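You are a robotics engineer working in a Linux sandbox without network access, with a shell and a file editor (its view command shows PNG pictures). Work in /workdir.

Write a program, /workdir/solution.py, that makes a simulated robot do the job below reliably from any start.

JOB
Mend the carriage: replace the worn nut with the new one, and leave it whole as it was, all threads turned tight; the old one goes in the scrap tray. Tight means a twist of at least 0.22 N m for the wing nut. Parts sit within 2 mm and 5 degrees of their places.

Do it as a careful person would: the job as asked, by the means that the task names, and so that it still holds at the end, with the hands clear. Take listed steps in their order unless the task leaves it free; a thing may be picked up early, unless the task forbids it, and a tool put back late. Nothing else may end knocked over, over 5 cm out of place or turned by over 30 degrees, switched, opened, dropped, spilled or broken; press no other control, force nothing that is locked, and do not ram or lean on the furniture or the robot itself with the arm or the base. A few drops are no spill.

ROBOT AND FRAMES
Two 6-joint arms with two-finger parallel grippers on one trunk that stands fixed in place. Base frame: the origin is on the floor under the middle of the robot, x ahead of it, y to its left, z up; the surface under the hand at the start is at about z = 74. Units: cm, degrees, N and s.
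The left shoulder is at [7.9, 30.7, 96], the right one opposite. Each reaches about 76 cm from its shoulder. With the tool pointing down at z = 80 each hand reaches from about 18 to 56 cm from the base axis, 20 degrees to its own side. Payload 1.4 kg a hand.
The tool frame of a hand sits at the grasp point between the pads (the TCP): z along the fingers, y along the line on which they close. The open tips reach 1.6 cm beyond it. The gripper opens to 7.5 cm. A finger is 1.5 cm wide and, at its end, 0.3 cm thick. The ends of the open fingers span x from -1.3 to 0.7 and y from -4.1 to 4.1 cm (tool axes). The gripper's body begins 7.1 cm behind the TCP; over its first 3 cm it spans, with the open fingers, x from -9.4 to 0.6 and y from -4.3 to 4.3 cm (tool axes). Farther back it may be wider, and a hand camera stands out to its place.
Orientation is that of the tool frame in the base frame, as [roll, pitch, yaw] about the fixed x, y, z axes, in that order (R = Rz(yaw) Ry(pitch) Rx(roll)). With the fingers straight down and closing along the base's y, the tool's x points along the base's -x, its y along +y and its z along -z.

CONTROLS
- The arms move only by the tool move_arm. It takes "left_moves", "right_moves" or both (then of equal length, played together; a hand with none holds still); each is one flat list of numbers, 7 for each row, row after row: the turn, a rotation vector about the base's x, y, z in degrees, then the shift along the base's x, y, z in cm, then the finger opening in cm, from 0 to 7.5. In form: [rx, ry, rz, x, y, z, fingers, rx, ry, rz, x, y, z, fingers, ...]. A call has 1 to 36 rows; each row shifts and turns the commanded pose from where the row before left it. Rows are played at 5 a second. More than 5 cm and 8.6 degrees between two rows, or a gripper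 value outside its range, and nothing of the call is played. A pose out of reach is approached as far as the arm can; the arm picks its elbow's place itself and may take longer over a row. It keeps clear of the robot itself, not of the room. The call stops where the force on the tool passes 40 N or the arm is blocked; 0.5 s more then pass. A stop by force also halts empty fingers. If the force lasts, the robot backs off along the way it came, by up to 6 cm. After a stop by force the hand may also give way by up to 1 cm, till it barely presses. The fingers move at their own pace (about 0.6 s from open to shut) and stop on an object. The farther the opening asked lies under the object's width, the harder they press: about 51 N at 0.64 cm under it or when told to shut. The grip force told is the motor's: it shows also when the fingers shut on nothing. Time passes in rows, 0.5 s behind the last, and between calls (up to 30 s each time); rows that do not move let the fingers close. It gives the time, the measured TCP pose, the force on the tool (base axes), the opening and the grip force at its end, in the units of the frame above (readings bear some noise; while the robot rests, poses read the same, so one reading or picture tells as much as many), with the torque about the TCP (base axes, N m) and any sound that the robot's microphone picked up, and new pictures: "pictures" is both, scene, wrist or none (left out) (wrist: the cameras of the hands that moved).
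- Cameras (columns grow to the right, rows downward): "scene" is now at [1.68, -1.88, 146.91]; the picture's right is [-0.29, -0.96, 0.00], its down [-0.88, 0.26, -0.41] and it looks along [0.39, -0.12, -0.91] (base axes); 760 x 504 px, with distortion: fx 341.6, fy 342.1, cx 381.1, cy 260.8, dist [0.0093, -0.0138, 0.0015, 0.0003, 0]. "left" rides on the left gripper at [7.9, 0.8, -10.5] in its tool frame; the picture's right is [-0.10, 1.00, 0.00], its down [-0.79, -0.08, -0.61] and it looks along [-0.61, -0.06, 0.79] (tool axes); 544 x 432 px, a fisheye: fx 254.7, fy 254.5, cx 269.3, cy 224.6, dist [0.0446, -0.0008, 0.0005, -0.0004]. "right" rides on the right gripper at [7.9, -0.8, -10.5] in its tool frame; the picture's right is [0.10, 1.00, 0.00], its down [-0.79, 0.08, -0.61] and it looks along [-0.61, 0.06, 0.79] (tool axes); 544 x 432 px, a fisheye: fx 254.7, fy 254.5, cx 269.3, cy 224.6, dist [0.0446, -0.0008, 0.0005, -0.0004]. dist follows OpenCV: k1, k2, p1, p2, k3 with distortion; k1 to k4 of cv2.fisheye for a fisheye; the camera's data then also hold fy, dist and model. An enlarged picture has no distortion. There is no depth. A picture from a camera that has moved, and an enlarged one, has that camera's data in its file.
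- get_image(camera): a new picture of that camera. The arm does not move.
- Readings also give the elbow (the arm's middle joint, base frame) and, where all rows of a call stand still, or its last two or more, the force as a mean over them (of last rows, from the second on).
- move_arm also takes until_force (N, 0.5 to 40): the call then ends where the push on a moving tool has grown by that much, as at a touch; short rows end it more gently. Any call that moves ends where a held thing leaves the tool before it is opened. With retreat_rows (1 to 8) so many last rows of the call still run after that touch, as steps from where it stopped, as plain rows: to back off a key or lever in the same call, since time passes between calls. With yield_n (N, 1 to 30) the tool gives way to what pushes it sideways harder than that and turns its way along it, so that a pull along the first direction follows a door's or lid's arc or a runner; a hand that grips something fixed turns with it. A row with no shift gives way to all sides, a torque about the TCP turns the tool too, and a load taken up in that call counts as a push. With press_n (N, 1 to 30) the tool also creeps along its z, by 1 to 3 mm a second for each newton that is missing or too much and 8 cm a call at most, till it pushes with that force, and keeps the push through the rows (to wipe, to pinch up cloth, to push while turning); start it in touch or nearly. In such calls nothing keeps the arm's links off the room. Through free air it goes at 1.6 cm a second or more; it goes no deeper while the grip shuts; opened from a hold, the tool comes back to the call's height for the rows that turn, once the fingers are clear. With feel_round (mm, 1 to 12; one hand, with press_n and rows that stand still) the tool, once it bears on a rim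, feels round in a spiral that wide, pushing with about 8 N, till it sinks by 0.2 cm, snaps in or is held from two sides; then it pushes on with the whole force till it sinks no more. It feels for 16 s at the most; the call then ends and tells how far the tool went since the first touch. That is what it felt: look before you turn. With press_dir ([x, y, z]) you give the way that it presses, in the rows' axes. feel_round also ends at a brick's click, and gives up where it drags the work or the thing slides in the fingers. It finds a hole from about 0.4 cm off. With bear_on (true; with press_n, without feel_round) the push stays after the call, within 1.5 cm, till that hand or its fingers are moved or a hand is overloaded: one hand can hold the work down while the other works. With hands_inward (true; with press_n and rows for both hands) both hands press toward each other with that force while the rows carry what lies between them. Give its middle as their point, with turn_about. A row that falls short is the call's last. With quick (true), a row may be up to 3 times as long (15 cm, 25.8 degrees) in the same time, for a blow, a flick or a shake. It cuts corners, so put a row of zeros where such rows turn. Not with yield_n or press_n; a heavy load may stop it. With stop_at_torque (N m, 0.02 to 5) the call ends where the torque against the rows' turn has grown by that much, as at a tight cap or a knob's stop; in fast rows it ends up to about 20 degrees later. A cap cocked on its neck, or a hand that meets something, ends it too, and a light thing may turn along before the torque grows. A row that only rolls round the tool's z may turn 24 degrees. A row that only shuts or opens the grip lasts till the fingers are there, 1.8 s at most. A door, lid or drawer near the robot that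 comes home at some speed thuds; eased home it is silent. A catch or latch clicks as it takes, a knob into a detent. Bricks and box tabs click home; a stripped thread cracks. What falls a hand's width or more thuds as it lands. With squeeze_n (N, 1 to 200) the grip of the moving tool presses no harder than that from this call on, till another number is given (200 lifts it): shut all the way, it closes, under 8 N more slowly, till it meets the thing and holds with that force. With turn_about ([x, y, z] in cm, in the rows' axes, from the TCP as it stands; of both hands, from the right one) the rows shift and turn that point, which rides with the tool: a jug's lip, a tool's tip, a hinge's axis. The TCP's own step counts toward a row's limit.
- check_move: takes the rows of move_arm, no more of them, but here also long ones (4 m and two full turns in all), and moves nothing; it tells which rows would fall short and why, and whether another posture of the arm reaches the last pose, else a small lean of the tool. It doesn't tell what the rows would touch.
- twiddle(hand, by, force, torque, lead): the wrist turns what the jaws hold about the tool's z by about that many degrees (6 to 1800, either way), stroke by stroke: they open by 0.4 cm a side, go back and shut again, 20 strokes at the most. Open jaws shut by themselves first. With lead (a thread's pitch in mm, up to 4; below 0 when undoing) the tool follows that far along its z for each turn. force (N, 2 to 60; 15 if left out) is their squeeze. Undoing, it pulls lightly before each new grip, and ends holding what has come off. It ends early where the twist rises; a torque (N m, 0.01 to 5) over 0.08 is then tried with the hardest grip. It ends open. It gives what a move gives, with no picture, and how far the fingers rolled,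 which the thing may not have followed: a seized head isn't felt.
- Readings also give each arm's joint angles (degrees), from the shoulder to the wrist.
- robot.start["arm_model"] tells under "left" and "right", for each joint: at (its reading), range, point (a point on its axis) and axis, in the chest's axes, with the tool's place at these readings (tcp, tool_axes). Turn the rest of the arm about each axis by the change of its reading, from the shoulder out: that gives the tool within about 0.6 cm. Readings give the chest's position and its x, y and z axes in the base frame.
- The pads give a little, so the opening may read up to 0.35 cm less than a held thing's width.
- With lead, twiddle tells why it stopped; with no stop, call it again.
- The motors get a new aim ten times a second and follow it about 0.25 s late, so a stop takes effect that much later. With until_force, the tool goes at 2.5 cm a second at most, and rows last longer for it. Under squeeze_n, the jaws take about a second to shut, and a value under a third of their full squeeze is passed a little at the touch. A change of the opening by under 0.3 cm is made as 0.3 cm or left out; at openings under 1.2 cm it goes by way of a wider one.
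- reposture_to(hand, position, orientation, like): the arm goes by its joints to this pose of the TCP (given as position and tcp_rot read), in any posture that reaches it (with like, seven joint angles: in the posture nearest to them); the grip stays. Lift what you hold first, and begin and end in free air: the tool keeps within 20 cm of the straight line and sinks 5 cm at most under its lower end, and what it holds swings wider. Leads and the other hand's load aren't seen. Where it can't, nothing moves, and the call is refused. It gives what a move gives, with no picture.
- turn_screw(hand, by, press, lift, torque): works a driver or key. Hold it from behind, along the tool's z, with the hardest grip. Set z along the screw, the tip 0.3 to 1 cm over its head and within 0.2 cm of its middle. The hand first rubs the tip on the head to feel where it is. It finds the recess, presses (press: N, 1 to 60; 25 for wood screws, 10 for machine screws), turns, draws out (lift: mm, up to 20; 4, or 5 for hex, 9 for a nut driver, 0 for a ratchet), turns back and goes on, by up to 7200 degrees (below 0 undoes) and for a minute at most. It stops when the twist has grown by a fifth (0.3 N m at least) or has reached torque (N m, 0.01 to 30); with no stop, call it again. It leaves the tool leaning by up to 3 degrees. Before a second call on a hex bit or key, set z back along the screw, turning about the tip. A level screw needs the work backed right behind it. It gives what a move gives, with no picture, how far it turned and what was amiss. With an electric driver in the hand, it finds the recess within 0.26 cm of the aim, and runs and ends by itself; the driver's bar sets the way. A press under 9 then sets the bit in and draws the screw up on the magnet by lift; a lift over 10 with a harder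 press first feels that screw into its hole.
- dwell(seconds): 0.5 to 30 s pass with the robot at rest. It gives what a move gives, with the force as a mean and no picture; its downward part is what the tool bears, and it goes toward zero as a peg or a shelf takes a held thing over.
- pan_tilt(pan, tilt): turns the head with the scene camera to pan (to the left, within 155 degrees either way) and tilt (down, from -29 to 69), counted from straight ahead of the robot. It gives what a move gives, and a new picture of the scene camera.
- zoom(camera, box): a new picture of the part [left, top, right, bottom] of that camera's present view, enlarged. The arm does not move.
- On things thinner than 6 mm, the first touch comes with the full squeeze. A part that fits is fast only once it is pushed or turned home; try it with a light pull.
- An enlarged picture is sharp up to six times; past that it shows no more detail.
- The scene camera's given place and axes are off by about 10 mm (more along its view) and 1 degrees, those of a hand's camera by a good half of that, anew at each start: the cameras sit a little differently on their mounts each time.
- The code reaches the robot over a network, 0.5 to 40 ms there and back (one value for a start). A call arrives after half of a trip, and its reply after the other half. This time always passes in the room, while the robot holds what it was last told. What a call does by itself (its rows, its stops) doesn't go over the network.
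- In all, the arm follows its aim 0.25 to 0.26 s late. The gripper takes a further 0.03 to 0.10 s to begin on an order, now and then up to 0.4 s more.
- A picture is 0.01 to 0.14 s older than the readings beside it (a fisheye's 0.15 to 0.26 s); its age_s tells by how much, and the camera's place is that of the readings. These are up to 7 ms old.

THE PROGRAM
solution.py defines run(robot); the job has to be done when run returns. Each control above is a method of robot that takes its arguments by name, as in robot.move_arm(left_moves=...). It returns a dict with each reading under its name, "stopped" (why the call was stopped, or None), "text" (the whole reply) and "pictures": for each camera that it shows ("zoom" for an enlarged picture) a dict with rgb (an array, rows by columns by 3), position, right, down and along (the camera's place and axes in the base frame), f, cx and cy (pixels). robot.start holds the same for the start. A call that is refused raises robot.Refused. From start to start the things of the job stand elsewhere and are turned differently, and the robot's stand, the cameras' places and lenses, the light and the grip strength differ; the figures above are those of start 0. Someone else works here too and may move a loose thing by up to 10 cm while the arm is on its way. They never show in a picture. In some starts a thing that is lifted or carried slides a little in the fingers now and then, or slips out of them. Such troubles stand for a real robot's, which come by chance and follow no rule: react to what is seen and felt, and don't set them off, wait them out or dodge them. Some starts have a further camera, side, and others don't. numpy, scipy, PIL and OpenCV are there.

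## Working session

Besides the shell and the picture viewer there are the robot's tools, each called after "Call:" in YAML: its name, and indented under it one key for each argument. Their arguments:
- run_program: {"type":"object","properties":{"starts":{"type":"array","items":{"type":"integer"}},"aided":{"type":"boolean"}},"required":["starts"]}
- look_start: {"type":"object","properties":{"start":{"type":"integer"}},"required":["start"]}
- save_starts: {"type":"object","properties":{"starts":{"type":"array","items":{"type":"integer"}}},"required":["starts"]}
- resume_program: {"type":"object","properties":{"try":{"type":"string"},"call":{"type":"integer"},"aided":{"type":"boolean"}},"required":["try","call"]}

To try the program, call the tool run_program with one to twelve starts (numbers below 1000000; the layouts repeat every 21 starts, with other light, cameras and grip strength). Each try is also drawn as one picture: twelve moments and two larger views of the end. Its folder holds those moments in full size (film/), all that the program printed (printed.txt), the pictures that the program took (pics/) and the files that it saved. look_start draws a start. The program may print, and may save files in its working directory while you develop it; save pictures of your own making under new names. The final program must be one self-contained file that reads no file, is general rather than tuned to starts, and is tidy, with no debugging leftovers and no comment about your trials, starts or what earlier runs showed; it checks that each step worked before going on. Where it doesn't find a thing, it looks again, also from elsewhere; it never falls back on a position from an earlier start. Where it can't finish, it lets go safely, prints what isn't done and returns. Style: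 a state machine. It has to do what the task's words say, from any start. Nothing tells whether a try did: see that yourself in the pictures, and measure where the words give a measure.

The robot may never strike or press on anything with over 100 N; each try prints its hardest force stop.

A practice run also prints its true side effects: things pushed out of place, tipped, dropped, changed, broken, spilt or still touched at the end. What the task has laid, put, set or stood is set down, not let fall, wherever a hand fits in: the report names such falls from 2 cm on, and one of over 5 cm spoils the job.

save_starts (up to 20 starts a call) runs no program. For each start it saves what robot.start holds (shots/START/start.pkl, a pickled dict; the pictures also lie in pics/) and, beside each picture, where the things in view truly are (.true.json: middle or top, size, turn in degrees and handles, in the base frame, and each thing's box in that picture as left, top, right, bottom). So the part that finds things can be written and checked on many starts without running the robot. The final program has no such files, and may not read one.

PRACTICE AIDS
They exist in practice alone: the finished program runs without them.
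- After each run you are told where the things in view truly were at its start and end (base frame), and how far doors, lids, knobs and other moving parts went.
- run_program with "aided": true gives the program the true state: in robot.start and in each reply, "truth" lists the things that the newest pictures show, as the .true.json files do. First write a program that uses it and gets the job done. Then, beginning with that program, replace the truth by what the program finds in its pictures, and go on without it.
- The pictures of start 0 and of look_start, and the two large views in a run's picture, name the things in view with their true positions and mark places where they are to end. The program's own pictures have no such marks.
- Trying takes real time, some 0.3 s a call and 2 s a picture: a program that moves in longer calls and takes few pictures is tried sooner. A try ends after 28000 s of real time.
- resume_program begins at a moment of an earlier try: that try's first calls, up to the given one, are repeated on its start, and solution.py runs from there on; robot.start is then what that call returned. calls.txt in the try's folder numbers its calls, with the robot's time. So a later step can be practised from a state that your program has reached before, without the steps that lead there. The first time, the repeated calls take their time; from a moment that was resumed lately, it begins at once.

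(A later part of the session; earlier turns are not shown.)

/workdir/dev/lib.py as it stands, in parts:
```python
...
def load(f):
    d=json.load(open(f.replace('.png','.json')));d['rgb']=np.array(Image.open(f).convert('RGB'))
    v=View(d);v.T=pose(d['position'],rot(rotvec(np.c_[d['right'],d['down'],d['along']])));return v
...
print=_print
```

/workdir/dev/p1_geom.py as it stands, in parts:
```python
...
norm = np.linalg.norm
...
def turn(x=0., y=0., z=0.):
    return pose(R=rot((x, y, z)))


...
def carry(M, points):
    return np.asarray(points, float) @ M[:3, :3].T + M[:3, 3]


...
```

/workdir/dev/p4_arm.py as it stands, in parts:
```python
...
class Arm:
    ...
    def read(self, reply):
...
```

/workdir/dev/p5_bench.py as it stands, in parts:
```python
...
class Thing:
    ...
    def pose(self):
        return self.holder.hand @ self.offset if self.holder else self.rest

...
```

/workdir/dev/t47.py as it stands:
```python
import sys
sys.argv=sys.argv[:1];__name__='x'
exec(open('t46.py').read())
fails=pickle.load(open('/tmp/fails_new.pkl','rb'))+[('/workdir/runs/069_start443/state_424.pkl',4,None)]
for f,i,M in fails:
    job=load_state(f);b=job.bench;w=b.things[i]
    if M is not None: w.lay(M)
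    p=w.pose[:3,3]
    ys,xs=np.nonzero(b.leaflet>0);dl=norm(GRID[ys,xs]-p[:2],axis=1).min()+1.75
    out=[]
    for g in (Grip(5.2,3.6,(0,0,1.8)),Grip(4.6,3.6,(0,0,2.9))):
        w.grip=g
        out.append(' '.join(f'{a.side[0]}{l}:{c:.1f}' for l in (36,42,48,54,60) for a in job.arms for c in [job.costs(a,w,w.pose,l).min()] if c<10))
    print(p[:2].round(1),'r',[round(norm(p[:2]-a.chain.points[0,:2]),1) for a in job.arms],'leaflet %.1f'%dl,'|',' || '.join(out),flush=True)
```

```bash
cd /workdir/dev; cat p5_bench.py; cat t46.py; cat build.py ed.py; cat s.sh
```

```text
# ---------------------------------------------------------------- the things on the table

TABLE = 74.
TRUNK = 18.         # the robot's own body reaches this far forward
CELL = .25
GRID = np.stack(np.meshgrid(np.arange(TRUNK, 80, CELL), np.arange(-62, 56, CELL), indexing='ij'), -1)
UPRIGHT = spread(1.5, 1.5, 5, .5, .5, .5)
ANYHOW = spread(6, 6, 6, .5, .5, .5)
LOOSE = spread(10, 10, 20, 1.5, 1.5, 1.5)
ROUGH = spread(4, 4, 5, 3, 3, 3)
ON_STUD = spread(1.5, 1.5, 10, .05, .05, .3)
LEANING, TUMBLED = 8, 35    # degrees of tilt


def on_grid(layer, points):
    index = np.round((points[..., :2] - GRID[0, 0]) / CELL).astype(int)
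    return layer[tuple(np.moveaxis(np.clip(index, 0, np.array(layer.shape) - 1), -1, 0))]


def at_height(height):
    return np.dstack([GRID, np.full(GRID.shape[:2], TABLE + height)])


def chart(view, camera, height):
    """Blueness and lightness of a level plane in the picture; the table's are 1, and white has no blueness."""
    X = carry(inv(camera), at_height(height))
    red, green, blue = np.moveaxis(view.colours(view.project(X)), -1, 0)
    seen = view.shows(X) & (red + green + blue > 30) & (norm(X, axis=-1) < 3 * (camera[2, 3] - TABLE))
    blueness = 2 * np.log((blue + 1) / (red + 1))
    table = seen & (blueness > .3)
    if not table.any():
        raise Setback('the table is not in view')
    table &= blueness > np.percentile(blueness[table], 80) - .4
    return [np.where(seen, layer, np.nan)
            for layer in (1 + blueness - np.median(blueness[table]), green / np.median(green[table]))]


def patches(mask, low, high):
    """Connected parts of a chart's mask whose area lies between low and high."""
    count, labels, stats, _ = cv2.connectedComponentsWithStats(mask.astype(np.uint8))
    return [labels == i for i in range(1, count) if low < stats[i, cv2.CC_STAT_AREA] * CELL ** 2 < high]


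class Thing:
    """A thing rests at a pose, rides in a hand at an offset, or is lost."""

    def __init__(self, name, shape):
        self.name, self.shape, self.grip = name, shape, shape.grips[0]
        self.rest, self.holder, self.offset, self.gap, self.lost = None, None, None, None, True

    @property
    def pose(self):
        return self.holder.hand @ self.offset if self.holder else self.rest

    @property
    def tumbled(self):
        return self.shape.side_grip is not None and self.rest is not None and tilt(self.rest) > TUMBLED

    def lay(self, M):
        if self.holder:
            self.holder.load = None
        self.rest, self.holder, self.lost = M, None, False

    def ride(self, arm):
        """The closing fingers have centred the thing and squared it to their pads."""
        offset = inv(arm.hand) @ self.pose
        middle, square = carry(offset, self.grip.middle), np.zeros(3)
        if self.grip.yaw is not None and self.grip.on_flats:
            across = (offset @ turn(z=self.grip.yaw))[:3, 1]
            square = np.degrees(np.cross(across * np.sign(across[1]), (0, 1, 0)))
        self.offset = pose(middle * (1, 0, 1)) @ turn(*square) @ pose(-middle) @ offset
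        self.holder, self.gap, arm.load = arm, arm.width, self

    def headings(self, step):
        """Guesses at the heading of a lost thing; all of them look the same after half a turn."""
        return np.arange(-90, 90, step) + (0 if self.pose is None else heading(self.pose))

    def corners(self, margin=0.):
        a, b, height = self.shape.size
        return np.array(list(product((-a - margin, a + margin), (-b - margin, 0, b + margin), (0, height))))

    def grasp(self, M, yaw, lean, over=0.):
        """The tool's pose for a grip on this thing resting at M, or this far over it; the hand follows its tilt."""
        if self.tumbled:
            H = tool_at(carry(M, self.grip.middle), yaw, lean) @ shift(-.1, 0, -.8)
            return shift(z=over + max(0, TABLE + .1 - carry(H, hand_points(0))[:4, 2].min())) @ H
        upright = flat(M, M[2, 3])
        tips = carry(upright, self.grip.middle) + (0, 0, over + .5 * np.sin(np.radians(abs(lean))))
        return M @ inv(upright) @ tool_at(tips, yaw, lean) @ shift(-.1, 0, -1.6)


class Bench:
    """What the hands' cameras have shown of the table and the things on it."""

    def __init__(self):
        self.carriage, self.tray = Thing('carriage', WHOLE_CARRIAGE), Thing('scrap tray', TRAY)
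        self.plate = Thing('keeper plate', PLATE)
        self.worn, self.new = Thing('worn nut', WORN_NUT), Thing('new nut', NEW_NUT)
        self.wings = [Thing('wing nut', WING_NUT) for _ in STUDS]
        self.things = [self.carriage, self.tray, self.plate, self.worn, self.new, *self.wings]
        self.free = np.zeros(GRID.shape[:2], bool)
        self.white = self.free.copy()
        self.leaflet = np.zeros(self.free.shape)

    def seat(self, thing):
        """Where a part belongs on the carriage."""
        if thing in self.wings:
            return self.carriage.pose @ shift(0, STUDS[self.wings.index(thing)], WING_SEAT)
        return self.carriage.pose @ shift(z=PLATE_SEAT if thing is self.plate else NUT_SEAT)

    def height(self, thing):
        return thing.pose[2, 3] - self.seat(thing)[2, 3]

    def is_near_seat(self, thing):
        return norm((thing.pose - self.seat(thing))[:2, 3]) < 12

    def is_over_seat(self, thing, within=1.):
        return not thing.lost and norm((thing.pose - self.seat(thing))[:2, 3]) < within

    def is_seated(self, thing):
        return self.is_over_seat(thing, .25) and self.height(thing) < .25 and tilt(thing.pose) < 3

    def is_scrapped(self):
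        if self.worn.lost or self.tray.lost:
            return False
        return np.abs((inv(self.tray.pose) @ self.worn.pose)[:3, 3]).max() < 4.5

    def others(self, thing):
        return [other for other in self.things if other is not thing and not other.lost]

    def heights(self, points, margin, but=None):
        """How high the things reach under these points."""
        top = np.where(points[..., 0] < TRUNK, 25, on_grid(self.leaflet, points)) + TABLE
        for thing in self.others(but):
            if not thing.holder:
                X = carry(inv(flat(thing.pose, 0)), points)
                for S in thing.shape.solids:
                    inside = (X @ S[:-2, :3].T + S[:-2, 3]).max(-1) < margin
                    top = np.maximum(top, inside * (thing.pose[2, 3] - S[-2, 3] + SINK))
        return top

    def map(self, arm, view):
        """Note the bare table, and the leaflet as a slope that rises from its front edge."""
        blueness, lightness = chart(view, arm.camera, 0)
        self.free |= blueness > .75
        self.white |= (np.abs(blueness) < .5) & (lightness > 1.4) & (GRID[..., 0] > 30)
        self.leaflet[:] = 0
        unknown = self.heights(at_height(0), 3.) == TABLE
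        outline = np.zeros(self.free.shape, np.uint8)
        for patch in patches(self.white & ~self.free & unknown, 25, np.inf):
            cv2.fillConvexPoly(outline, cv2.convexHull(cv2.findNonZero(patch.astype(np.uint8))), 1)
        outline = cv2.dilate(outline & ~self.free, cv2.getStructuringElement(cv2.MORPH_ELLIPSE, (15, 15)))
        self.leaflet = outline * np.minimum(2 + 2.75 * CELL * np.cumsum(outline, axis=0), 27)

    def sight(self, arm, thing, guesses, offsets, doubt, view=None, least=None):
        """Fit the thing's edges near one of the guessed poses, moved by one of the offsets."""
        doffsets = offsets  # DEV
        step = max(np.diff(np.unique(offsets)).max(initial=0), .05)
        if view is None:
            reach = np.abs(offsets).max()
            view = arm.zoom(np.vstack([carry(M, thing.corners(reach)) for M in guesses]), 10)
        to_camera = inv(arm.camera)
        blockers = placed(hand_solids(arm.width), inv(arm.mount))
        for other in self.others(thing):
            blockers += placed(other.shape.solids, to_camera @ other.pose)
        gap = float(np.clip(.7 * step * view.f[0] / norm((to_camera @ guesses[0])[:3, 3]), 2, 8))
        model = tilt(guesses[0]) > TUMBLED and thing.shape.side_edges or thing.shape.edges
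        offsets = offsets @ to_camera[:3, :3].T
        best = fit(view, to_camera @ guesses[0], model, doubt, (10, 6, 4, 3, 3), blockers)
        starts = [to_camera @ M for M in guesses]
        for _ in range(1 + (thing is self.new)):
            if best.share > .92 and best.count >= 50:
                break
            for M in scan(view, starts, offsets, model, gap, blockers, keep=3 + len(starts) // 200):
                match = fit(view, M, model, doubt, (round(3 * gap) + 2, round(1.5 * gap) + 2, 4, 3, 3), blockers)
                best = max(best, match, key=Match.worth)
            starts, offsets = [best.M @ turn(z=angle) for angle in sweep(90, 6)], lattice(.05, .05, .05, .05)
        if thing.holder and best.share < .9:    # seen end-on, a part fits nearly as well a little nearer or farther
            starts = [pose(stretch * best.M[:3, 3]) @ best.M for stretch in sweep(.045, .015)]
            best = max((fit(view, M, model, doubt, (4, 3, 3), blockers) for M in starts), key=Match.worth)
        dsight(self, arm, thing, guesses, doffsets, doubt, view, best)  # DEV
        return best if best.share > (least or thing.shape.least) and best.count >= 30 else None

    def see_carriage(self, arm, view=None):
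        """Correct the arm's filter by the carriage, if enough of it is in view."""
        C = self.carriage.pose
        X = carry(inv(arm.camera) @ C, self.carriage.corners())
        shown = arm.lens.shows(X).sum()
        eye = (inv(C) @ arm.camera)[:3, 3]
        if shown < 4 or norm(eye) > 48 or eye[2] < WING_SEAT + .35 * norm(eye[:2]):
            return False
        match = self.sight(arm, self.carriage, [C], lattice(.2, .8, .8), UPRIGHT, view)
        if not (match and norm((arm.camera @ match.M - C)[:3, 3]) < (1.5 if match.share > .85 else .5)):
            guesses = [C @ turn(z=angle) for angle in sweep(4, 4)]
            match = shown >= 8 and self.search_carriage(arm, guesses, lattice(.4, 3.2, 3.2, 2.4))
        if match:
            arm.learn(C, match)
        return bool(match)

    def search_carriage(self, arm, guesses, offsets):
        """A rough match, which a closer picture has to bear out."""
        rough = self.sight(arm, self.carriage, guesses, offsets, ROUGH, least=.45)
        if rough:
            guesses = [arm.camera @ pose(stretch * rough.M[:3, 3]) @ rough.M for stretch in sweep(.12, .03)]
            match = self.sight(arm, self.carriage, guesses, lattice(.2, .8, .8, .4), ROUGH, least=.83)
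            if match and match.count > 80 and tilt(arm.camera @ match.M) < 12:
                return match
        return None

    def cover(self, covered):
        """Count the plate's outline among the carriage's edges while it lies on its seat."""
        self.carriage.shape = BARE_CARRIAGE
        if covered:
            plate = flat(inv(self.carriage.pose) @ self.plate.pose, PLATE_SEAT)
            self.carriage.shape = replace(BARE_CARRIAGE, edges=partial(whole_carriage_edges, plate=plate))

    def accept(self, arm, thing, match, least=0.):
        """Take a match for the thing at rest, if it is one: upright on a level surface, or clearly seen on one."""
        if not match:
            return False
        M = arm.camera @ match.M
        if any(other.shape is thing.shape and norm((other.pose - M)[:2, 3]) < 1.5 for other in self.others(thing)):
            return False
        footprint = carry(M, lattice(.5, 2, 7.5) if thing is self.plate else np.zeros((1, 3)))
        floor = TABLE if thing is self.tray else self.heights(footprint, 0, thing).max()
        if tilt(M) < 6 and abs(M[2, 3] - floor) < 1.2 and floor < TABLE + .5:
            arm.learn(flat(M, floor), match, loose=True)
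            thing.lay(flat(arm.camera @ match.M, floor))
            return True
        X = carry(M, thing.corners(-.6))
        supported = X[:, 2].min() > TABLE - 2 and (X[:, 2] - self.heights(X, .5, thing)).min() < 1
        if supported and match.share > least and match.worth() > 25:
            thing.lay(M)
            return True
        return False

    def see_again(self, arm, thing):
        """Measure a thing close to where it was last known to rest."""
        guesses = [spin(thing.pose, angle) for angle in sweep(8, 8)]
        leaning = (lattice(.15, 1.5, 1.5, 1.2), LOOSE)
        if tilt(thing.pose) > LEANING:
            return self.accept(arm, thing, self.sight(arm, thing, guesses, *leaning, least=.45))
        if self.is_over_seat(thing):
            return self.see_near_seat(arm, thing, max(1., 2 * self.height(thing)))
        ways = [(lattice(.1, 1, 1), UPRIGHT), (lattice(.15, 2.4, 2.4), UPRIGHT)]
        if thing.pose[2, 3] > TABLE + .05:
            ways.insert(1, leaning)
        return any(self.accept(arm, thing, self.sight(arm, thing, guesses, *way)) for way in ways)

    def see_near_seat(self, arm, thing, rise):
        """Measure a part that lies on the carriage, up to rise over its seat."""
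        low = flat(thing.pose, self.seat(thing)[2, 3] + rise / 2)
        match = self.sight(arm, thing, [low @ turn(z=angle) for angle in sweep(5, 5)],
                           lattice(.1, .3, .3, rise / 2), UPRIGHT)
        if match:
            thing.lay(arm.camera @ match.M)
        return bool(match)

    def see_on_stud(self, arm, wing):
        """Measure a wing nut's angle and height on its stud."""
        seat = self.seat(wing)
        view = arm.zoom(carry(seat, lattice(4, 4, 4)), 25)
        if not self.see_carriage(arm, view):
            self.see_plate_again(arm)
        guesses = [seat @ shift(z=.4) @ turn(z=angle) for angle in range(0, 180, 6)]
        for play in (0, .16):
            match = self.sight(arm, wing, guesses, lattice(.08, play, play, .56), ON_STUD, view)
            if match:
                wing.lay(arm.camera @ match.M)
                return True
        return False

    def see_plate_again(self, arm):
        """The plate may have shifted within its play."""
        self.cover(False)
        if self.see_carriage(arm):
            self.see_near_seat(arm, self.plate, .2)
        self.cover(True)

    def see_held(self, arm):
        """Measure how the load sits in the fingers."""
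        thing, grip = arm.load, arm.hand @ shift(z=1.2)
        for tips, spins, reach in ((sweep(12, 4), [0], .6), (sweep(40, 5), sweep(10, 10), 1.2)):
            guesses = [grip @ turn(y=tip) @ inv(grip) @ thing.pose @ turn(z=z) for tip, z in product(tips, spins)]
            match = self.sight(arm, thing, guesses, lattice(.1, reach, 0, reach) @ arm.hand[:3, :3].T, ANYHOW)
            if match:
                thing.offset = arm.mount @ match.M
                return True
        return False

    def candidates(self, arm, thing, view):
        """Middles of the patches of colour that may be this thing, the nearest to its last place first."""
        shape = WHOLE_CARRIAGE if thing is self.carriage else thing.shape
        height = WING_SEAT if thing is self.carriage else shape.size[2] / 2
        blueness, cells = chart(view, arm.camera, height)[0], at_height(height)
        mask = (shape.tint[0] < blueness) & (blueness < shape.tint[1])
        if thing is not self.carriage:
            eye = arm.camera[:3, 3]
            floor = eye + (cells - eye) * (eye[2] - TABLE) / (eye[2] - TABLE - height)
            mask[mask] = ~hidden(floor[mask], eye, placed(hand_solids(arm.width, .5), arm.hand))
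            for other in self.others(thing):
                if other is self.tray or (other.shape.tint == GREY) == (shape.tint == GREY):
                    known, solids = mask.copy(), [S - (0, 0, 0, .3) for S in other.shape.solids]
                    known[mask] = hidden(floor[mask], eye, placed(solids, other.pose))
                    if known.any() and other.shape.area > 2 * shape.area:   # the thing may lie on it
                        known &= blueness < np.percentile(blueness[known], 35) + 1
                    mask &= ~known
        mask = cv2.medianBlur(mask.astype(np.uint8), 5)
        middles = [cells[patch].mean(0) for patch in patches(mask, shape.area / 4, shape.area * 2.5)]
        middles = [p for p in middles if on_grid(self.leaflet, p) < 8]
        last = arm.hand if thing.pose is None else thing.pose
        return sorted(middles, key=lambda p: norm(p - last[:3, 3]))[:4]

    def hunches_standing(self, thing, middles):
        """Guesses, offsets and doubt for a thing that stands on the table at one of these middles."""
        step, reach = (.4, 3.2) if thing.shape.area > 50 else (.15, 1.5)
        for x, y, _ in middles:
            guesses = [shift(x, y, TABLE) @ turn(z=angle) for angle in thing.headings(10)]
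            yield guesses, lattice(step, reach, reach), UPRIGHT

    def hunches_on_top(self, thing):
        """The same for the level tops of the other things round its last place."""
        places = lattice(CELL, 11, 11) + flat(thing.pose, 0)[:3, 3]
        floors = self.heights(places, 0, thing)
        for floor, count in zip(*np.unique(floors, return_counts=True)):
            if TABLE < floor < TABLE + 5 and count * CELL ** 2 > 15:
                level = places[floors == floor]
                middle = level[np.argmin(norm(level - level.mean(0), axis=1))]
                guesses = [pose(middle) @ shift(z=floor) @ turn(z=angle) for angle in thing.headings(12)]
                yield guesses, level - middle, ANYHOW

    def hunches_lying(self, thing, middles):
        """The same for a nut that lies on its side on the table."""
        turns = [turn(z=way) @ turn(y=100) @ turn(z=roll) for way in range(0, 360, 10) for roll in range(0, 180, 30)]
        for middle in middles:
            yield [pose(middle) @ R @ shift(z=-thing.shape.size[2] / 2) for R in turns], lattice(.15, 1.2, 1.2), LOOSE

    def hunches_hanging(self):
        """The same for the plate, caught by its hole on the nut in the carriage."""
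        turns = [turn(z=angle) @ turn(y=tip) for angle, tip in product(sweep(10, 5), sweep(70, 10))]
        yield [self.seat(self.plate) @ shift(z=2.2) @ R for R in turns], lattice(.25, 2, 1, 1), LOOSE

    def hunches_tumbled(self, thing, middles, eye):
        """The same for a part that leans on something in any attitude."""
        half, flat_part = thing.shape.size[2] / 2, thing is self.plate
        turns = [R @ turn(z=angle) for R in attitudes(75 if flat_part else 180)
                 for angle in thing.headings(10 if flat_part else 20)]
        offsets = lattice(.4, 2, 2) if flat_part else lattice(.15, .9, .9)
        for middle in middles:
            ray = middle + np.linspace(.4, 0, 30)[:, None] * (eye - middle)
            middle = ray[ray[:, 2] < self.heights(ray, 0, thing) + half + .7][0]
            yield [pose(middle) @ R @ shift(z=-half) for R in turns], offsets, LOOSE

    def spot(self, arm, thing, hunches):
        """Follow the hunches and take the best match; an upright one wins a tie, but has to be clear."""
        matches = []
        for match in filter(None, (self.sight(arm, thing, *hunch) for hunch in hunches)):
            matches.append(match)
            if match.share > .95 and match.count > 70:
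                break
        matches.sort(key=lambda match: match.worth() * (1.1 if tilt(arm.camera @ match.M) < 3 else 1), reverse=True)
        return any(self.accept(arm, thing, match, .82 * (tilt(arm.camera @ match.M) < LEANING)) for match in matches)

    def spot_standing(self, arm, thing, view):
        return self.spot(arm, thing, self.hunches_standing(thing, self.candidates(arm, thing, view)))

    def spot_on_seat(self, arm, thing):
        """See if a lost part has dropped back to where it belongs."""
        seat = self.seat(thing)
        if thing is self.tray or not self.is_near_seat(thing):
            return False
        if thing in self.wings:
            return self.see_on_stud(arm, thing)
        guesses = [seat @ shift(z=1) @ turn(z=angle) for angle in sweep(10, 5)]
        match = self.sight(arm, thing, guesses, lattice(.2, 1.2, 1.2, 1.2), ANYHOW, least=.85)
        if match:
            thing.lay(arm.camera @ match.M)
        return bool(match)

    def search(self, arm, thing, close):
        """Try every way of spotting a lost thing; close to its last place, also on top of the others."""
        self.see_carriage(arm)
        middles = [p for p in self.candidates(arm, thing, arm.look()) if not close or norm(p - thing.pose[:3, 3]) < 24]
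        hunches = list(self.hunches_standing(thing, middles))
        if close and thing is self.plate and self.is_near_seat(thing):
            hunches += self.hunches_hanging()
        if thing.shape.side_edges:
            hunches += self.hunches_lying(thing, middles[:2])
        if thing is not self.tray:
            hunches += self.hunches_tumbled(thing, middles[:2], arm.camera[:3, 3])
            hunches += self.hunches_on_top(thing) if close else []
        return close and self.spot_on_seat(arm, thing) or self.spot(arm, thing, hunches)

    def call_roll(self, arm):
        """Notice a thing that has been moved by the bare table in its place."""
        view = arm.look()
        for thing in self.others(arm.load):
            if abs(thing.pose[2, 3] - TABLE) < .1:
                blueness = chart(view, arm.camera, thing.shape.size[2] / 2)[0]
                if (on_grid(blueness, carry(thing.pose, lattice(CELL, 1.5, 1.5))) > .75).all():
                    thing.lost = True
                    raise Setback(f'the {thing.name} has been moved')

    def spot_carriage(self, arm):
        """Search a wide picture for the carriage while the camera's pose is still rough."""
        eye = arm.camera[:3, 3]
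        for middle in self.candidates(arm, self.carriage, arm.look()):
            guesses = [pose(middle + stretch * (middle - eye)) @ shift(z=-WING_SEAT) @ turn(z=angle)
                       for stretch in sweep(.14, .07) for angle in range(-90, 90, 6)]
            match = self.search_carriage(arm, guesses, lattice(.6, 4.2, 4.2))
            if match:
                if self.carriage.lost:
                    self.carriage.lay(flat(arm.camera @ match.M, TABLE))
                    for part in (self.plate, self.worn, *self.wings):
                        part.lay(self.seat(part))
                flip = round(heading(inv(self.carriage.pose) @ arm.camera @ match.M) / 180) * 180
                arm.learn(self.carriage.pose @ turn(z=flip), match)
                return
import sys,os
os.environ['OMP_NUM_THREADS']='1';os.environ['OPENBLAS_NUM_THREADS']='1'
exec(open('lib.py').read())
if os.environ.get('PATCH'): exec(open(os.environ['PATCH']).read())
def load_state(f):
    global RESUME
    D=pickle.load(open(f,'rb'))
    class R: pass
    r=R();r.start=D['start'];r.D=D
    job=Job(r);DR[0]=r;RESUME=1;dresume(job,None);DR[0]=None;RESUME=None
    return job
def states(state):
    out={}
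    for d in sorted(glob.glob('/workdir/runs/*'),reverse=True):
        run,start=int(os.path.basename(d)[:3]),int(d.split('start')[1].split('_')[0])
        if start%21 in out or run<54 or (61<=run<=66 and state!='seat_new_nut') or 62<=run<=64: continue
        for f in sorted(glob.glob(d+'/state_*.pkl'),key=lambda f:int(f.split('_')[-1][:-4])):
            if pickle.load(open(f,'rb'))['state']==state: out[start%21]=f;break
    return dict(sorted(out.items()))
def can(job,thing):
    b=job.bench;wing=thing in b.wings
    plan=job.plan(thing,thing.shape.grips[0],shift(z=THREAD*wing)@b.seat(thing),wing)
    if plan and plan.lean<=36: return 'direct'
    for grip in thing.shape.grips:
        for spot in job.spots(thing,np.array([40.,0]))[:3]:
            if job.plan(thing,grip,spot,thing is not b.plate): return 'park'
    return 'NONE'
def samples(job,thing,count,rng):
    b=job.bench;M0=thing.pose;a,c=thing.shape.size[:2]
    core=cv2.erode((b.leaflet>0).astype(np.uint8),cv2.getStructuringElement(cv2.MORPH_ELLIPSE,(15,15)))
    leaf=b.leaflet
    while count:
        d,an=rng.uniform(5,10),rng.uniform(0,2*np.pi)
        M=shift(d*np.cos(an),d*np.sin(an))@spin(M0,rng.uniform(-25,25))
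        X=carry(M,lattice(.5,a+.5,c+.5));X=X if thing is b.plate else X[norm((X-M[:3,3])[:,:2],axis=1)<c+.6]
        b.leaflet=leaf*core;bad=(b.heights(X,0,thing)>TABLE+.1).any();b.leaflet=leaf
        if not bad: count-=1;yield M
if __name__=='__main__':
    which,count=sys.argv[1],int(sys.argv[2]);tot={};fails=[]
    for lay,f in states({'new':'seat_new_nut','plate':'put_on_plate','wing':'put_on_wing_nuts'}[which]).items():
        if sys.argv[3:] and str(lay) not in sys.argv[3:]: continue
        job=load_state(f);b=job.bench;rng=np.random.default_rng(lay);res={}
        for thing in {'new':[b.new],'plate':[b.plate],'wing':b.wings}[which]:
            M0=thing.pose
            if abs(M0[2,3]-TABLE)>.1: continue
            for M in list(samples(job,thing,count,rng)):
                thing.lay(M);r=can(job,thing);res[r]=res.get(r,0)+1;tot[r]=tot.get(r,0)+1
                if r=='NONE': fails.append((f,b.things.index(thing),M))
            thing.lay(M0)
        print(lay,M0[:2,3].round(1),res,[tuple(M[:2,3].round(1).tolist()) for g,_,M in fails if g==f],flush=True)
    print(tot);pickle.dump(fails,open(f'/tmp/fails_{which}.pkl','wb'))
import sys,re
parts=''.join(open(f'/workdir/dev/{p}.py').read() for p in('p1_geom','p2_vision','p3_models','p4_arm','p5_bench','p6_job','p7_states'))
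if sys.argv[1:2]==['final']:
    out=''.join(l for l in parts.splitlines(True) if '# DEV' not in l)
else:
    out=parts+open('/workdir/dev/dbg.py').read()
    for a in sys.argv[1:]:
        if a.endswith('.py'): out+=open('/workdir/dev/'+a).read()
        else: r,n=a.split(':');out+=f'RESUME=({r!r},{n})\n'
    out+=open('/workdir/dev/tail.py').read()
open('/workdir/solution.py','w').write(out);compile(out,'solution.py','exec')
def sub(f,a,b,n=1):
    s=open(f).read();assert s.count(a)>=1,(f,a);open(f,'w').write(s.replace(a,b) if n==0 else s.replace(a,b,n))
def between(f,a,b,new):
    s=open(f).read();i=s.index(a);j=s.index(b,i) if b else len(s);open(f,'w').write(s[:i]+new+s[j:])
#!/bin/bash
# s.sh RUN from to : detail lines between call numbers
awk -v a=$2 -v b=$3 '{if(match($0,/\[[0-9]+\]/)){n=substr($0,RSTART+1,RLENGTH-2)+0} if(n>=a&&n<=b)print}' ../runs/$1/detail.txt | grep -v "^ *File\|^    [a-z]*[_.(= ].*(\|Traceback\|^ *[~^]\|^$\|run_path" | cut -c1-${4:-170}
```

```bash
cd /workdir/dev; cat dbg.py | head -150; timeout 300 python3 t47.py | tail -20
```

```text
import pickle, time, os, traceback, sys
from PIL import Image
np.set_printoptions(precision=2, suppress=True, linewidth=190)
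class SystemError(BaseException): pass
SIGHTS=[];RESUME=None;DR=[None]
class Rec:
    def __init__(s,robot):
        s.r=robot;s.start=robot.start;s.Refused=robot.Refused;s.log=[];s.n=0;s.last=robot.start;s.truth={};s.npic=0;s.base=0
        s.keep('start',{},robot.start)
    def keep(s,name,kw,r):
        c=dict(r);c['pictures']={k:{a:b for a,b in p.items() if a!='rgb'} for k,p in (r.get('pictures') or {}).items()}
        s.log.append((name,kw,c));s.t=r.get('time_s',getattr(s,'__dict__').get('t',0))
        if r.get('truth'): s.truth=r['truth']
        for l in r['text'].split('\n'):
            if name=='move_arm' and not l.startswith(('left','right','chest','head','time','truth')): log('   #',s.n,l[:200])
    def __getattr__(s,name):
        def call(**kw):
            r=getattr(s.r,name)(**kw);s.n+=1;s.keep(name,kw,r);return r
        return call
    def save(s):
        pickle.dump(s.log,open('log.pkl','wb'));pickle.dump(SIGHTS,open('sights.pkl','wb'))
def dtruth(name,near=None):
    T=[t for t in DR[0].truth if t['name']==name and 'centre' in t] if DR[0] else []
    if near is not None: T=sorted(T,key=lambda t:norm(np.array(t['centre'][:2])-near[:2,3]))[:1]
    return [(t['centre'],t['yaw'],t['tilt']) for t in T]
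def dp(M): return f"{M[:3,3]} h{heading(M):.1f} t{tilt(M):.1f}"
def dsight(bench,arm,thing,guesses,offsets,doubt,view,best):
    if not DR[0]: return
    n=DR[0].n
    SIGHTS.append(dict(n=n,side=arm.side,thing=bench.things.index(thing),guesses=guesses,offsets=offsets,doubt=doubt,hand=arm.hand,mount=arm.mount,width=arm.width,
        poses=[None if t.lost else t.pose for t in bench.things],bare=cshape(bench),M=best and best.M,count=best and best.count,share=best and best.share,held=thing.holder is not None))
    if not best.count: log(f'  [{n}] {thing.name}: nothing');return
    W=arm.camera@best.M;C=bench.carriage.pose
    if thing is bench.carriage and C is not None:
        d=untwist(inv(C)@W)
        if best.share<.85 or norm(d[3:])>.25 or best.count<45: log(f'  [{n}] {arm.side[0]} carriage {best.count} {best.share:.2f} off {d}')
    else: log(f"  [{n}] {arm.side[0]} {thing.name} {best.count} {best.share:.2f} {dp(W if C is None else inv(C)@W)}",f"held, slid {untwist(inv(thing.pose)@W)}" if thing.holder else '',dtruth(thing.name,W))
def cshape(b):
    sh=b.carriage.shape
    return True if sh is BARE_CARRIAGE else False if sh is WHOLE_CARRIAGE else sh.edges.keywords['plate']
def setshape(b,c): b.carriage.shape=BARE_CARRIAGE if c is True else WHOLE_CARRIAGE if c is False else replace(BARE_CARRIAGE,edges=partial(whole_carriage_edges,plate=c))
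def dplan(thing,plan): log('PLAN',thing.name,plan and (round(float(plan.cost),2),plan.arm.side,plan.lean,round(plan.yaw),dp(plan.goal)))
def dwindow(w): log('WINDOW',w.arm.side,w.lean,w.low,w.high)
def dstroke(t): log(f"    grip yaw {t.yaw:.0f} {'tips' if t.by_tips else 'hub'} w {t.arm.width} h {t.height:.3f} lag {t.lag[3:]} t {DR[0].t}")
def dtug(arm,before): log(f'    [{DR[0].n}] tug {arm.hand[2,3]-before[2,3]:.2f} F',arm.reply[arm.side+'_wrist_force'])
def dtwists(t,tw): log('    twists',round(t.yaw),t.arm.width,' '.join(f'{x*100:.0f}' for x in tw))
def dinsert(bench,arm,thing,goal): log(f'  [{DR[0].n}] INSERT',thing.name,untwist(inv(goal)@thing.pose),'lag',(arm.reading-arm.aim)[:3,3],'F',arm.reply[arm.side+'_wrist_force'],dtruth(thing.name,thing.pose))
MAXSET=[12]
def dsetback(job,n):
    log('  TB',' < '.join(f.name for f in traceback.extract_tb(sys.exc_info()[2])[::-1]));print('  at call',DR[0].n)
    if n>=MAXSET[0]: raise SystemError('stop')
def log(*a):
    with open('detail.txt','a') as f: _print(*a,file=f)
_print=print
def print(*a): log(*a);_print(*a)
def dstate(job,state):
    r=DR[0];log('STATE',state,'call',r.n+getattr(r,'base',0),'t',r.t,'cpu',round(time.process_time()))
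    b=job.bench
    D=dict(state=state,arms=[{k:v for k,v in a.__dict__.items() if k not in('robot','chain','lens','load','reply')} for a in job.arms],things=[(t.rest,t.lost) for t in b.things],
        job={k:v for k,v in job.__dict__.items() if k not in('arms','bench','misses')},maps=(b.free,b.white,b.leaflet),bare=cshape(b),start=r.start)
    pickle.dump(D,open(f'state_{r.n+getattr(r,"base",0)}.pkl','wb'))
def dresume(job,state):
    if not RESUME: return job,state
    D=DR[0].D
    for a,d in zip(job.arms,D['arms']): a.__dict__.update(d)
    b=job.bench;job.__dict__.update(D['job'])
    for t,(rest,lost) in zip(b.things,D['things']): t.rest,t.lost=rest,lost
    b.free,b.white,b.leaflet=D['maps']
    setshape(b,D['bare'])
    return job,D['state']
def dextra(job): pass
def dmatch(m,*a): m.debug=a;return m
[70.6  4. ] r [np.float64(69.6), np.float64(73.0)] leaflet 9.9 |  || r60:7.4
[68.8  8.4] r [np.float64(66.4), np.float64(73.6)] leaflet 14.1 | l54:6.0 || l54:5.6 l60:6.5 r60:8.5
[71.   0.1] r [np.float64(71.5), np.float64(71.6)] leaflet 8.2 | r54:8.5 || r54:8.1 r60:6.7
[70.8  0.9] r [np.float64(71.0), np.float64(71.8)] leaflet 8.6 |  || r60:6.7
[68.3  9. ] r [np.float64(65.8), np.float64(73.5)] leaflet 14.8 | l54:5.8 || l54:5.2 l60:6.5 r60:8.0
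[68.9  0.9] r [np.float64(69.3), np.float64(70.1)] leaflet 10.4 | r54:5.8 || r54:5.2 r60:6.5
[70.3 -2.4] r [np.float64(71.9), np.float64(69.9)] leaflet 8.1 | r54:5.7 || r54:5.2 r60:6.5
[68.   6.1] r [np.float64(66.4), np.float64(71.7)] leaflet 13.3 | l54:6.1 r54:7.5 || l54:5.6 r54:7.0 l60:6.5 r60:6.6
[69.4  2.4] r [np.float64(69.1), np.float64(71.1)] leaflet 10.4 | r54:6.4 || r54:5.9 r60:6.6
[68.9  6.6] r [np.float64(67.1), np.float64(72.7)] leaflet 12.8 | l54:8.1 || l54:9.1 l60:6.6 r60:7.0
[68.   6.4] r [np.float64(66.4), np.float64(71.9)] leaflet 13.4 | l54:6.1 || l54:5.6 l60:6.5 r60:6.7
[69.3  2.6] r [np.float64(68.9), np.float64(71.2)] leaflet 10.6 | r54:6.5 || r54:5.9 r60:6.6
[74.1 14.4] r [np.float64(69.9), np.float64(81.3)] leaflet 5.6 | l54:5.7 || l54:5.2 l60:6.4
[72.7 12.1] r [np.float64(69.0), np.float64(78.9)] leaflet 3.9 | l54:5.8 || l54:5.1 l60:6.4
```

```bash
cd /workdir/dev; cat p1_geom.py | sed -n 1,180p; cat t48.py
```

```text
"""Mend the carriage: replace its worn nut, which goes in the scrap tray, and tighten both wing nuts again.

Every part is found by fitting its edges to the pictures of the hands' cameras. The carriage is fixed, so
each sighting of it also corrects the arm's idea of where its hand is. The job is a state machine (see Job
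and run): a step that fails its check raises a Setback, the robot recovers, and the step is taken again.
"""
import copy
from dataclasses import dataclass, replace
from functools import partial
from itertools import product

import cv2
import numpy as np
from scipy.ndimage import gaussian_filter1d, maximum_filter1d
from scipy.spatial import ConvexHull

inv = np.linalg.inv
norm = np.linalg.norm


# ---------------------------------------------------------------- poses (cm, degrees)

def rot(vector):
    return cv2.Rodrigues(np.radians(np.asarray(vector, float)))[0]


def rotvec(R):
    return np.degrees(cv2.Rodrigues(np.ascontiguousarray(R[:3, :3]))[0].ravel())


def pose(p=(0, 0, 0), R=None):
    M = np.eye(4)
    M[:3, 3] = p
    if R is not None:
        M[:3, :3] = R
    return M


def shift(x=0., y=0., z=0.):
    return pose((x, y, z))


def turn(x=0., y=0., z=0.):
    return pose(R=rot((x, y, z)))


def twist(v):
    """Pose from a rotation vector and a shift."""
    return pose(v[3:6], rot(v[:3]))


def untwist(M):
    return np.r_[rotvec(M), M[:3, 3]]


def step_to(A, B):
    """The turn and the shift, in base axes, that take A to B."""
    return np.r_[rotvec(B @ inv(A)), B[:3, 3] - A[:3, 3]]


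def stepped(A, step):
    return pose(A[:3, 3] + step[3:], rot(step[:3]) @ A[:3, :3])


def carry(M, points):
    return np.asarray(points, float) @ M[:3, :3].T + M[:3, 3]


def heading(M):
    return np.degrees(np.arctan2(M[1, 0] - M[0, 1], M[0, 0] + M[1, 1]))


def bearing(vector):
    return np.degrees(np.arctan2(vector[1], vector[0]))


def tilt(M):
    return np.degrees(np.arccos(np.clip(M[2, 2], -1, 1)))


def wrap(angle, period=360.):
    return (angle + period / 2) % period - period / 2


def blend(A, B, u):
    return stepped(A, u * step_to(A, B))


def spread(*sigmas):
    return np.diag(np.square(sigmas, dtype=float))


def lattice(step, x, y, z=0.):
    """Points in a box about the origin, with these half sizes."""
    return np.array(list(product(*(step * np.arange(-round(h / step), round(h / step) + 1) for h in (x, y, z)))))


def sweep(limit, step):
    """Values up to the limit on either side of zero, the smallest first."""
    return sorted(np.arange(-limit, limit + step / 2, step), key=abs)


def attitudes(most, step=15):
    """Turns that tip a thing in any direction, by up to this many degrees."""
    return [turn(z=way) @ turn(y=angle) @ turn(z=-way) for angle in range(0, most + 1, step)
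            for way in np.linspace(0, 360, int(360 / step * np.sin(np.radians(angle))) + 1, endpoint=False)]


def tool_at(p, yaw=0., lean=0.):
    """Tool pose with the fingers down, leaning away from the hand's camera."""
    return pose(p) @ turn(z=yaw) @ turn(y=180 - lean)


def yaw_of(H):
    return np.degrees(np.arctan2(-H[0, 1], H[1, 1]))


def flat(M, z):
    """The upright pose at height z that is nearest to M."""
    return shift(M[0, 3], M[1, 3], z) @ turn(z=heading(M))


def spin(H, angle):
    """H turned about the vertical through its own origin."""
    return pose(H[:3, 3], rot((0, 0, angle)) @ H[:3, :3])


def between(A, B, step=4., swing=7.5):
    """Tool poses from A to B; the yaw never passes behind the wrist."""
    a, b = yaw_of(A), yaw_of(B)
    A, B = spin(A, -a), spin(B, -b)
    count = int(max(norm(B[:3, 3] - A[:3, 3]) / step, np.hypot(b - a, norm(rotvec(B @ inv(A)))) / swing)) + 1
    return [spin(blend(A, B, u), a + u * (b - a)) for u in np.arange(1, count + 1) / count]


class Chain:
    """Kinematics of one arm."""
    MOVING = [0, 1, 3, 4, 5, 6]
    LEAST_BEND = 14.    # of the elbow; a straighter arm shakes and misreads forces

    def __init__(self, model, chest):
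        self.points = np.array(model['point'])[self.MOVING] + chest
        axes = np.array(model['axis'])[self.MOVING]
        self.axes = axes / norm(axes, axis=1)[:, None]
        self.home = np.array(model['at'])[self.MOVING]
        self.low, self.high = np.array(model['range'])[self.MOVING].T
        upper, lower = np.diff(self.points[1:4], axis=0)
        self.low[2] = self.home[2] - np.degrees(np.arccos(upper @ lower / norm(upper) / norm(lower))) + self.LEAST_BEND
        self.tool = pose(np.array(model['tcp']) + chest, rot(rotvec(np.array(model['tool_axes']).T)))

    def forward(self, q):
        """Tool pose, and its Jacobian (turn, then shift, per degree) in the base frame."""
        R, t = np.eye(3), np.zeros(3)
        axes, points = np.empty((6, 3)), np.empty((6, 3))
        for j in range(6):
            axes[j], points[j] = R @ self.axes[j], R @ self.points[j] + t
            Q = rot(self.axes[j] * (q[j] - self.home[j]))
            t = t + R @ (self.points[j] - Q @ self.points[j])
            R = R @ Q
        H = pose(t, R) @ self.tool
        return H, np.r_[axes.T, np.radians(np.cross(axes, H[:3, 3] - points)).T]

    def inverse(self, H, q, offset=0.):
        """Joint readings near q that give H, and how far they miss it."""
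        scale = np.array([.35, .35, .35, 1, 1, 1])
        q = np.array(q, float)
        for _ in range(30):
            now, J = self.forward(q + offset)
            miss = scale * np.r_[rotvec(H @ inv(now)), H[:3, 3] - now[:3, 3]]
            if norm(miss) < 2e-3:
                break
            J = J * scale[:, None]
            for _ in range(2):
                step = np.linalg.solve(J.T @ J + 2e-4 * np.eye(6), J.T @ miss)
                J = J * ~(((q <= self.low) & (step < 0)) | ((q >= self.high) & (step > 0)))
            moved = np.clip(q + step * 20 / max(20, np.abs(step).max()), self.low, self.high)
            if np.abs(moved - q).max() < 5e-3:
                break
            q = moved
        return q, norm(miss)
exec(open('lib.py').read())
import re
d=sorted(glob.glob('/workdir/runs/071*'))[0]
out=pickle.load(open(d+'/survey.pkl','rb'));print(len(out))
rows=[]
for side,x,y,z,yaw,lean,q,n,t in out:
    H=tool_at((x,y,z),yaw,lean);W=carry(H,np.array((0,0,-18.)))
    rows.append((q[2],"body" in t,side,x,y,z,yaw,lean,q[0],W,t))
print(next(r[-1] for r in rows if r[1])[:500]);print(next(r[-1] for r in rows if not r[1])[:300])
for lo in range(112,170,3):
    s=[r for r in rows if lo<=r[0]<lo+3]
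    if s: print(lo,len(s),sum(r[1] for r in s))
for r in sorted(rows,key=lambda r:r[0]):
    if 139<r[0]<145 or r[1] and r[0]<=139: print('%.1f'%r[0],r[1],r[2],np.round(r[3:9]),r[9].round())
```

```bash
cd /workdir/dev; cat > t49.py <<'E'
exec(open('lib.py').read())
for d in sorted(glob.glob('/workdir/runs/06[1-69]*'))+sorted(glob.glob('/workdir/runs/05[4-8]*')):
    try: L=pickle.load(open(d+'/log.pkl','rb'))
    except Exception as e: continue
    best=[];body=[]
    for n,(name,kw,r) in enumerate(L):
        if name!='move_arm': continue
        if 'body' in r['text']: body.append(n)
        for s in('left','right'):
            if s+'_moves' in kw:
                roll,pitch,yaw=r[s+'_tcp_rot'];H=pose(r[s+'_position'])@turn(z=yaw)@turn(y=pitch)@turn(x=roll)
                W=carry(H,np.array((0,0,-18.)));best.append((round(norm(W[:2]),1),n,W.round().tolist()))
    if best and (min(best)[0]<25 or body): print(os.path.basename(d),min(best),body)
E
python3 - <<'E'
s=open('/workdir/dev/t49.py').read()
open('/workdir/dev/t49.py','w').write('import os\n'+s)
E
python3 t49.py; cat lib.py | head -30; cat tail.py; cat x12.py
```

```text
061_start380 (np.float64(16.2), 767, [16.0, -3.0, 114.0]) [761, 764, 768, 771, 998, 1001, 1004, 1007]
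061_start383 (np.float64(24.5), 1054, [24.0, -7.0, 98.0]) []
061_start400 (np.float64(24.1), 855, [24.0, 2.0, 89.0]) []
062_start302 (np.float64(22.9), 660, [23.0, -1.0, 90.0]) []
062_start309 (np.float64(22.1), 1020, [22.0, -0.0, 91.0]) []
063_start307 (np.float64(21.2), 1330, [21.0, 5.0, 95.0]) []
063_start309 (np.float64(19.3), 1626, [19.0, 3.0, 114.0]) [1621]
064_start308 (np.float64(19.8), 485, [20.0, 1.0, 89.0]) []
064_start309 (np.float64(24.7), 553, [22.0, 10.0, 98.0]) []
064_start314 (np.float64(24.5), 589, [24.0, 2.0, 89.0]) []
064_start317 (np.float64(24.6), 795, [24.0, -5.0, 95.0]) []
065_start309 (np.float64(20.9), 838, [19.0, 8.0, 89.0]) [837, 839, 841, 843]
066_start308 (np.float64(24.4), 584, [22.0, -11.0, 92.0]) []
import json,os,glob
for _f in ('p1_geom','p2_vision','p3_models','p4_arm','p5_bench','p6_job','p7_states','dbg'):
    exec(open(os.path.dirname(os.path.abspath(__file__))+'/'+_f+'.py').read())
def load(f):
    d=json.load(open(f.replace('.png','.json')));d['rgb']=np.array(Image.open(f).convert('RGB'))
    v=View(d);v.T=pose(d['position'],rot(rotvec(np.c_[d['right'],d['down'],d['along']])));return v
def plane(v,M,A,u,w,eu,ew,k=100,grid=.5):
    us=np.arange(eu[0],eu[1],1/k);ws=np.arange(ew[1],ew[0],-1/k)
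    X=np.array(A)+us[None,:,None]*np.array(u)+ws[:,None,None]*np.array(w)
    im=np.clip(v.colours(v.project(carry(M,X))),0,255).astype(np.uint8)
    if grid:
        for i,x in enumerate(us):
            if abs(wrap(x,grid))<.5/k: im[::4,i]=(0,255,0) if abs(x)>1e-3 else (255,255,0)
        for i,x in enumerate(ws):
            if abs(wrap(x,grid))<.5/k: im[i,::4]=(0,255,0) if abs(x)>1e-3 else (255,255,0)
    return im
def overlay(m,k=1):
    v,P,good=m.debug;im=cv2.resize(v.rgb.astype(np.uint8),None,fx=k,fy=k,interpolation=cv2.INTER_CUBIC)
    for u,g in zip(v.project(carry(m.M,P)),good): cv2.circle(im,tuple(((u+.5)*k-.5).round().astype(int)),1,(0,255,0) if g else (255,0,255),-1)
    return im
def sheet(ims,cols,name='/workdir/pics/m.png'):
    h=max(i.shape[0] for i in ims);w=max(i.shape[1] for i in ims);W=np.zeros((h*((len(ims)+cols-1)//cols),w*cols,3),np.uint8)
    for k,i in enumerate(ims): W[k//cols*h:k//cols*h+i.shape[0],k%cols*w:k%cols*w+i.shape[1]]=i
    Image.fromarray(W).save(name)
def getlog(run):
    d=glob.glob('/workdir/runs/'+run)[0]
    log=pickle.load(open(d+'/log.pkl','rb'))
    fs=sorted(f for f in glob.glob(d+'/pics/*.png') if not os.path.basename(f).startswith('000'));fs.sort(key=lambda f:int(os.path.basename(f).split('_')[0]))
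    for k,p in log[0][2]['pictures'].items():
        f=f'{d}/pics/000_{k}.png'


_run=run
def run(robot):
    r=DR[0]=Rec(robot)
    if RESUME:
        r.D=pickle.load(open(f'/workdir/runs/{RESUME[0]}/state_{RESUME[1]}.pkl','rb'));r.start=r.D['start'];r.base=RESUME[1]
    try: _run(r)
    except SystemError: print('STOPPED')
    except Exception: print(traceback.format_exc()[-900:])
    finally: r.save()

def slips(job,thing,count,rng):
    b=job.bench
    for k in range(count):
        try:
            if b.is_over_seat(thing) and thing is not b.worn or tilt(thing.pose)>3: job.park(thing,np.array([37.,b.carriage.pose[1,3]]))
            wing=thing in b.wings;up=job.entry(thing)
            plan=job.fetch(thing,shift(z=THREAD*wing)@b.seat(thing),thing not in (b.new,b.plate));arm=plan.arm
            goal=shift(z=-THREAD*wing)@plan.goal
            outward=thing is b.worn or thing is not b.new and rng.random()<.5
            if outward:
                job.bring(arm,goal,up+.6)
                p=b.tray.pose[:3,3]+(0,0,4.4) if thing is b.worn and arm.side=='right' else np.r_[goal[:2,3]+(-11,rng.uniform(-4,4)),TABLE+1.4]
                H=pose(p)@pose(R=thing.pose[:3,:3])@inv(thing.offset)
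                if thing is b.worn and arm.side=='right': H=spin(H,bearing(p-arm.chain.points[0])-yaw_of(H))
            else: H=shift(z=up+1.5)@goal@inv(thing.offset)
            follow,send=arm.follow,arm.send
            def leaky(rows,**o):
                del arm.send
                k=int(rng.integers(1,min(len(rows)-1,8))) if outward else int(rng.integers(max(1,len(rows)-7),len(rows)-1))
                rows=[np.array(r) for r in rows[:k+2]]
                for r in rows[k:]: r[6]=min(arm.width+1.2,7.5)
                send(rows);raise KeyError
            def marked(poses,lag,*a,**o):
                if len(a)==2: arm.send=leaky;del arm.follow
                follow(poses,lag,*a,**o)
            arm.follow=marked
            try: job.skim(arm,H)
            except KeyError: pass
            n=DR[0].n;C=b.carriage.pose;at=dp(inv(C)@thing.pose)
            thing.lay(thing.pose);thing.lost=True
            first=[];find=job.find
            def noting(t):
                find(t)
                if t is thing: first.append(dp(inv(C)@t.pose))
            job.find=noting
            for attempt in range(4):
                try: job.recover();ok=True;break
                except Setback as e: print('  setback in recover',e,DR[0].n);ok=False
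            del job.find
            print('OK  ' if ok else 'FAIL',thing.name,f'{n}..{DR[0].n}','from',at,'|',' > '.join(first))
            if not ok:
                raise SystemError('stop')
            if thing is b.worn and b.is_scrapped(): return
        except Setback as e:
            print('  setback',e,DR[0].n)
            for a in job.arms:
                a.__dict__.pop('follow',None);a.__dict__.pop('send',None)
            for _ in range(4):
                try: job.recover();break
                except Setback as e: print('  setback in recover',e,DR[0].n)
SLIPS=[('worn',3),('new',4),('plate',6),('wing',2)]
def _slipping(job):
    b=job.bench;rng=np.random.default_rng(int(time.time()*1000)%100000)
    try:
        for name,count in SLIPS:
            slips(job,{'worn':b.worn,'new':b.new,'wing':b.wings[int(rng.integers(2))],'plate':b.plate}[name],count,rng)
            for _ in range(3):
                try:
                    if name=='worn': _scrap(job)
                    if name=='new': job.seat_new_nut()
                    if name=='plate': job.put_on_plate()
                    break
                except Setback as e:
                    print('  setback in step',e,DR[0].n)
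                    for _ in range(4):
                        try: job.recover();break
                        except Setback as e: print('  setback in recover',e,DR[0].n)
    except Setback as e: print('ENDED',e,DR[0].n)
    raise SystemError('stop')
_scrap=Job.scrap_worn_nut
Job.scrap_worn_nut=_slipping
```

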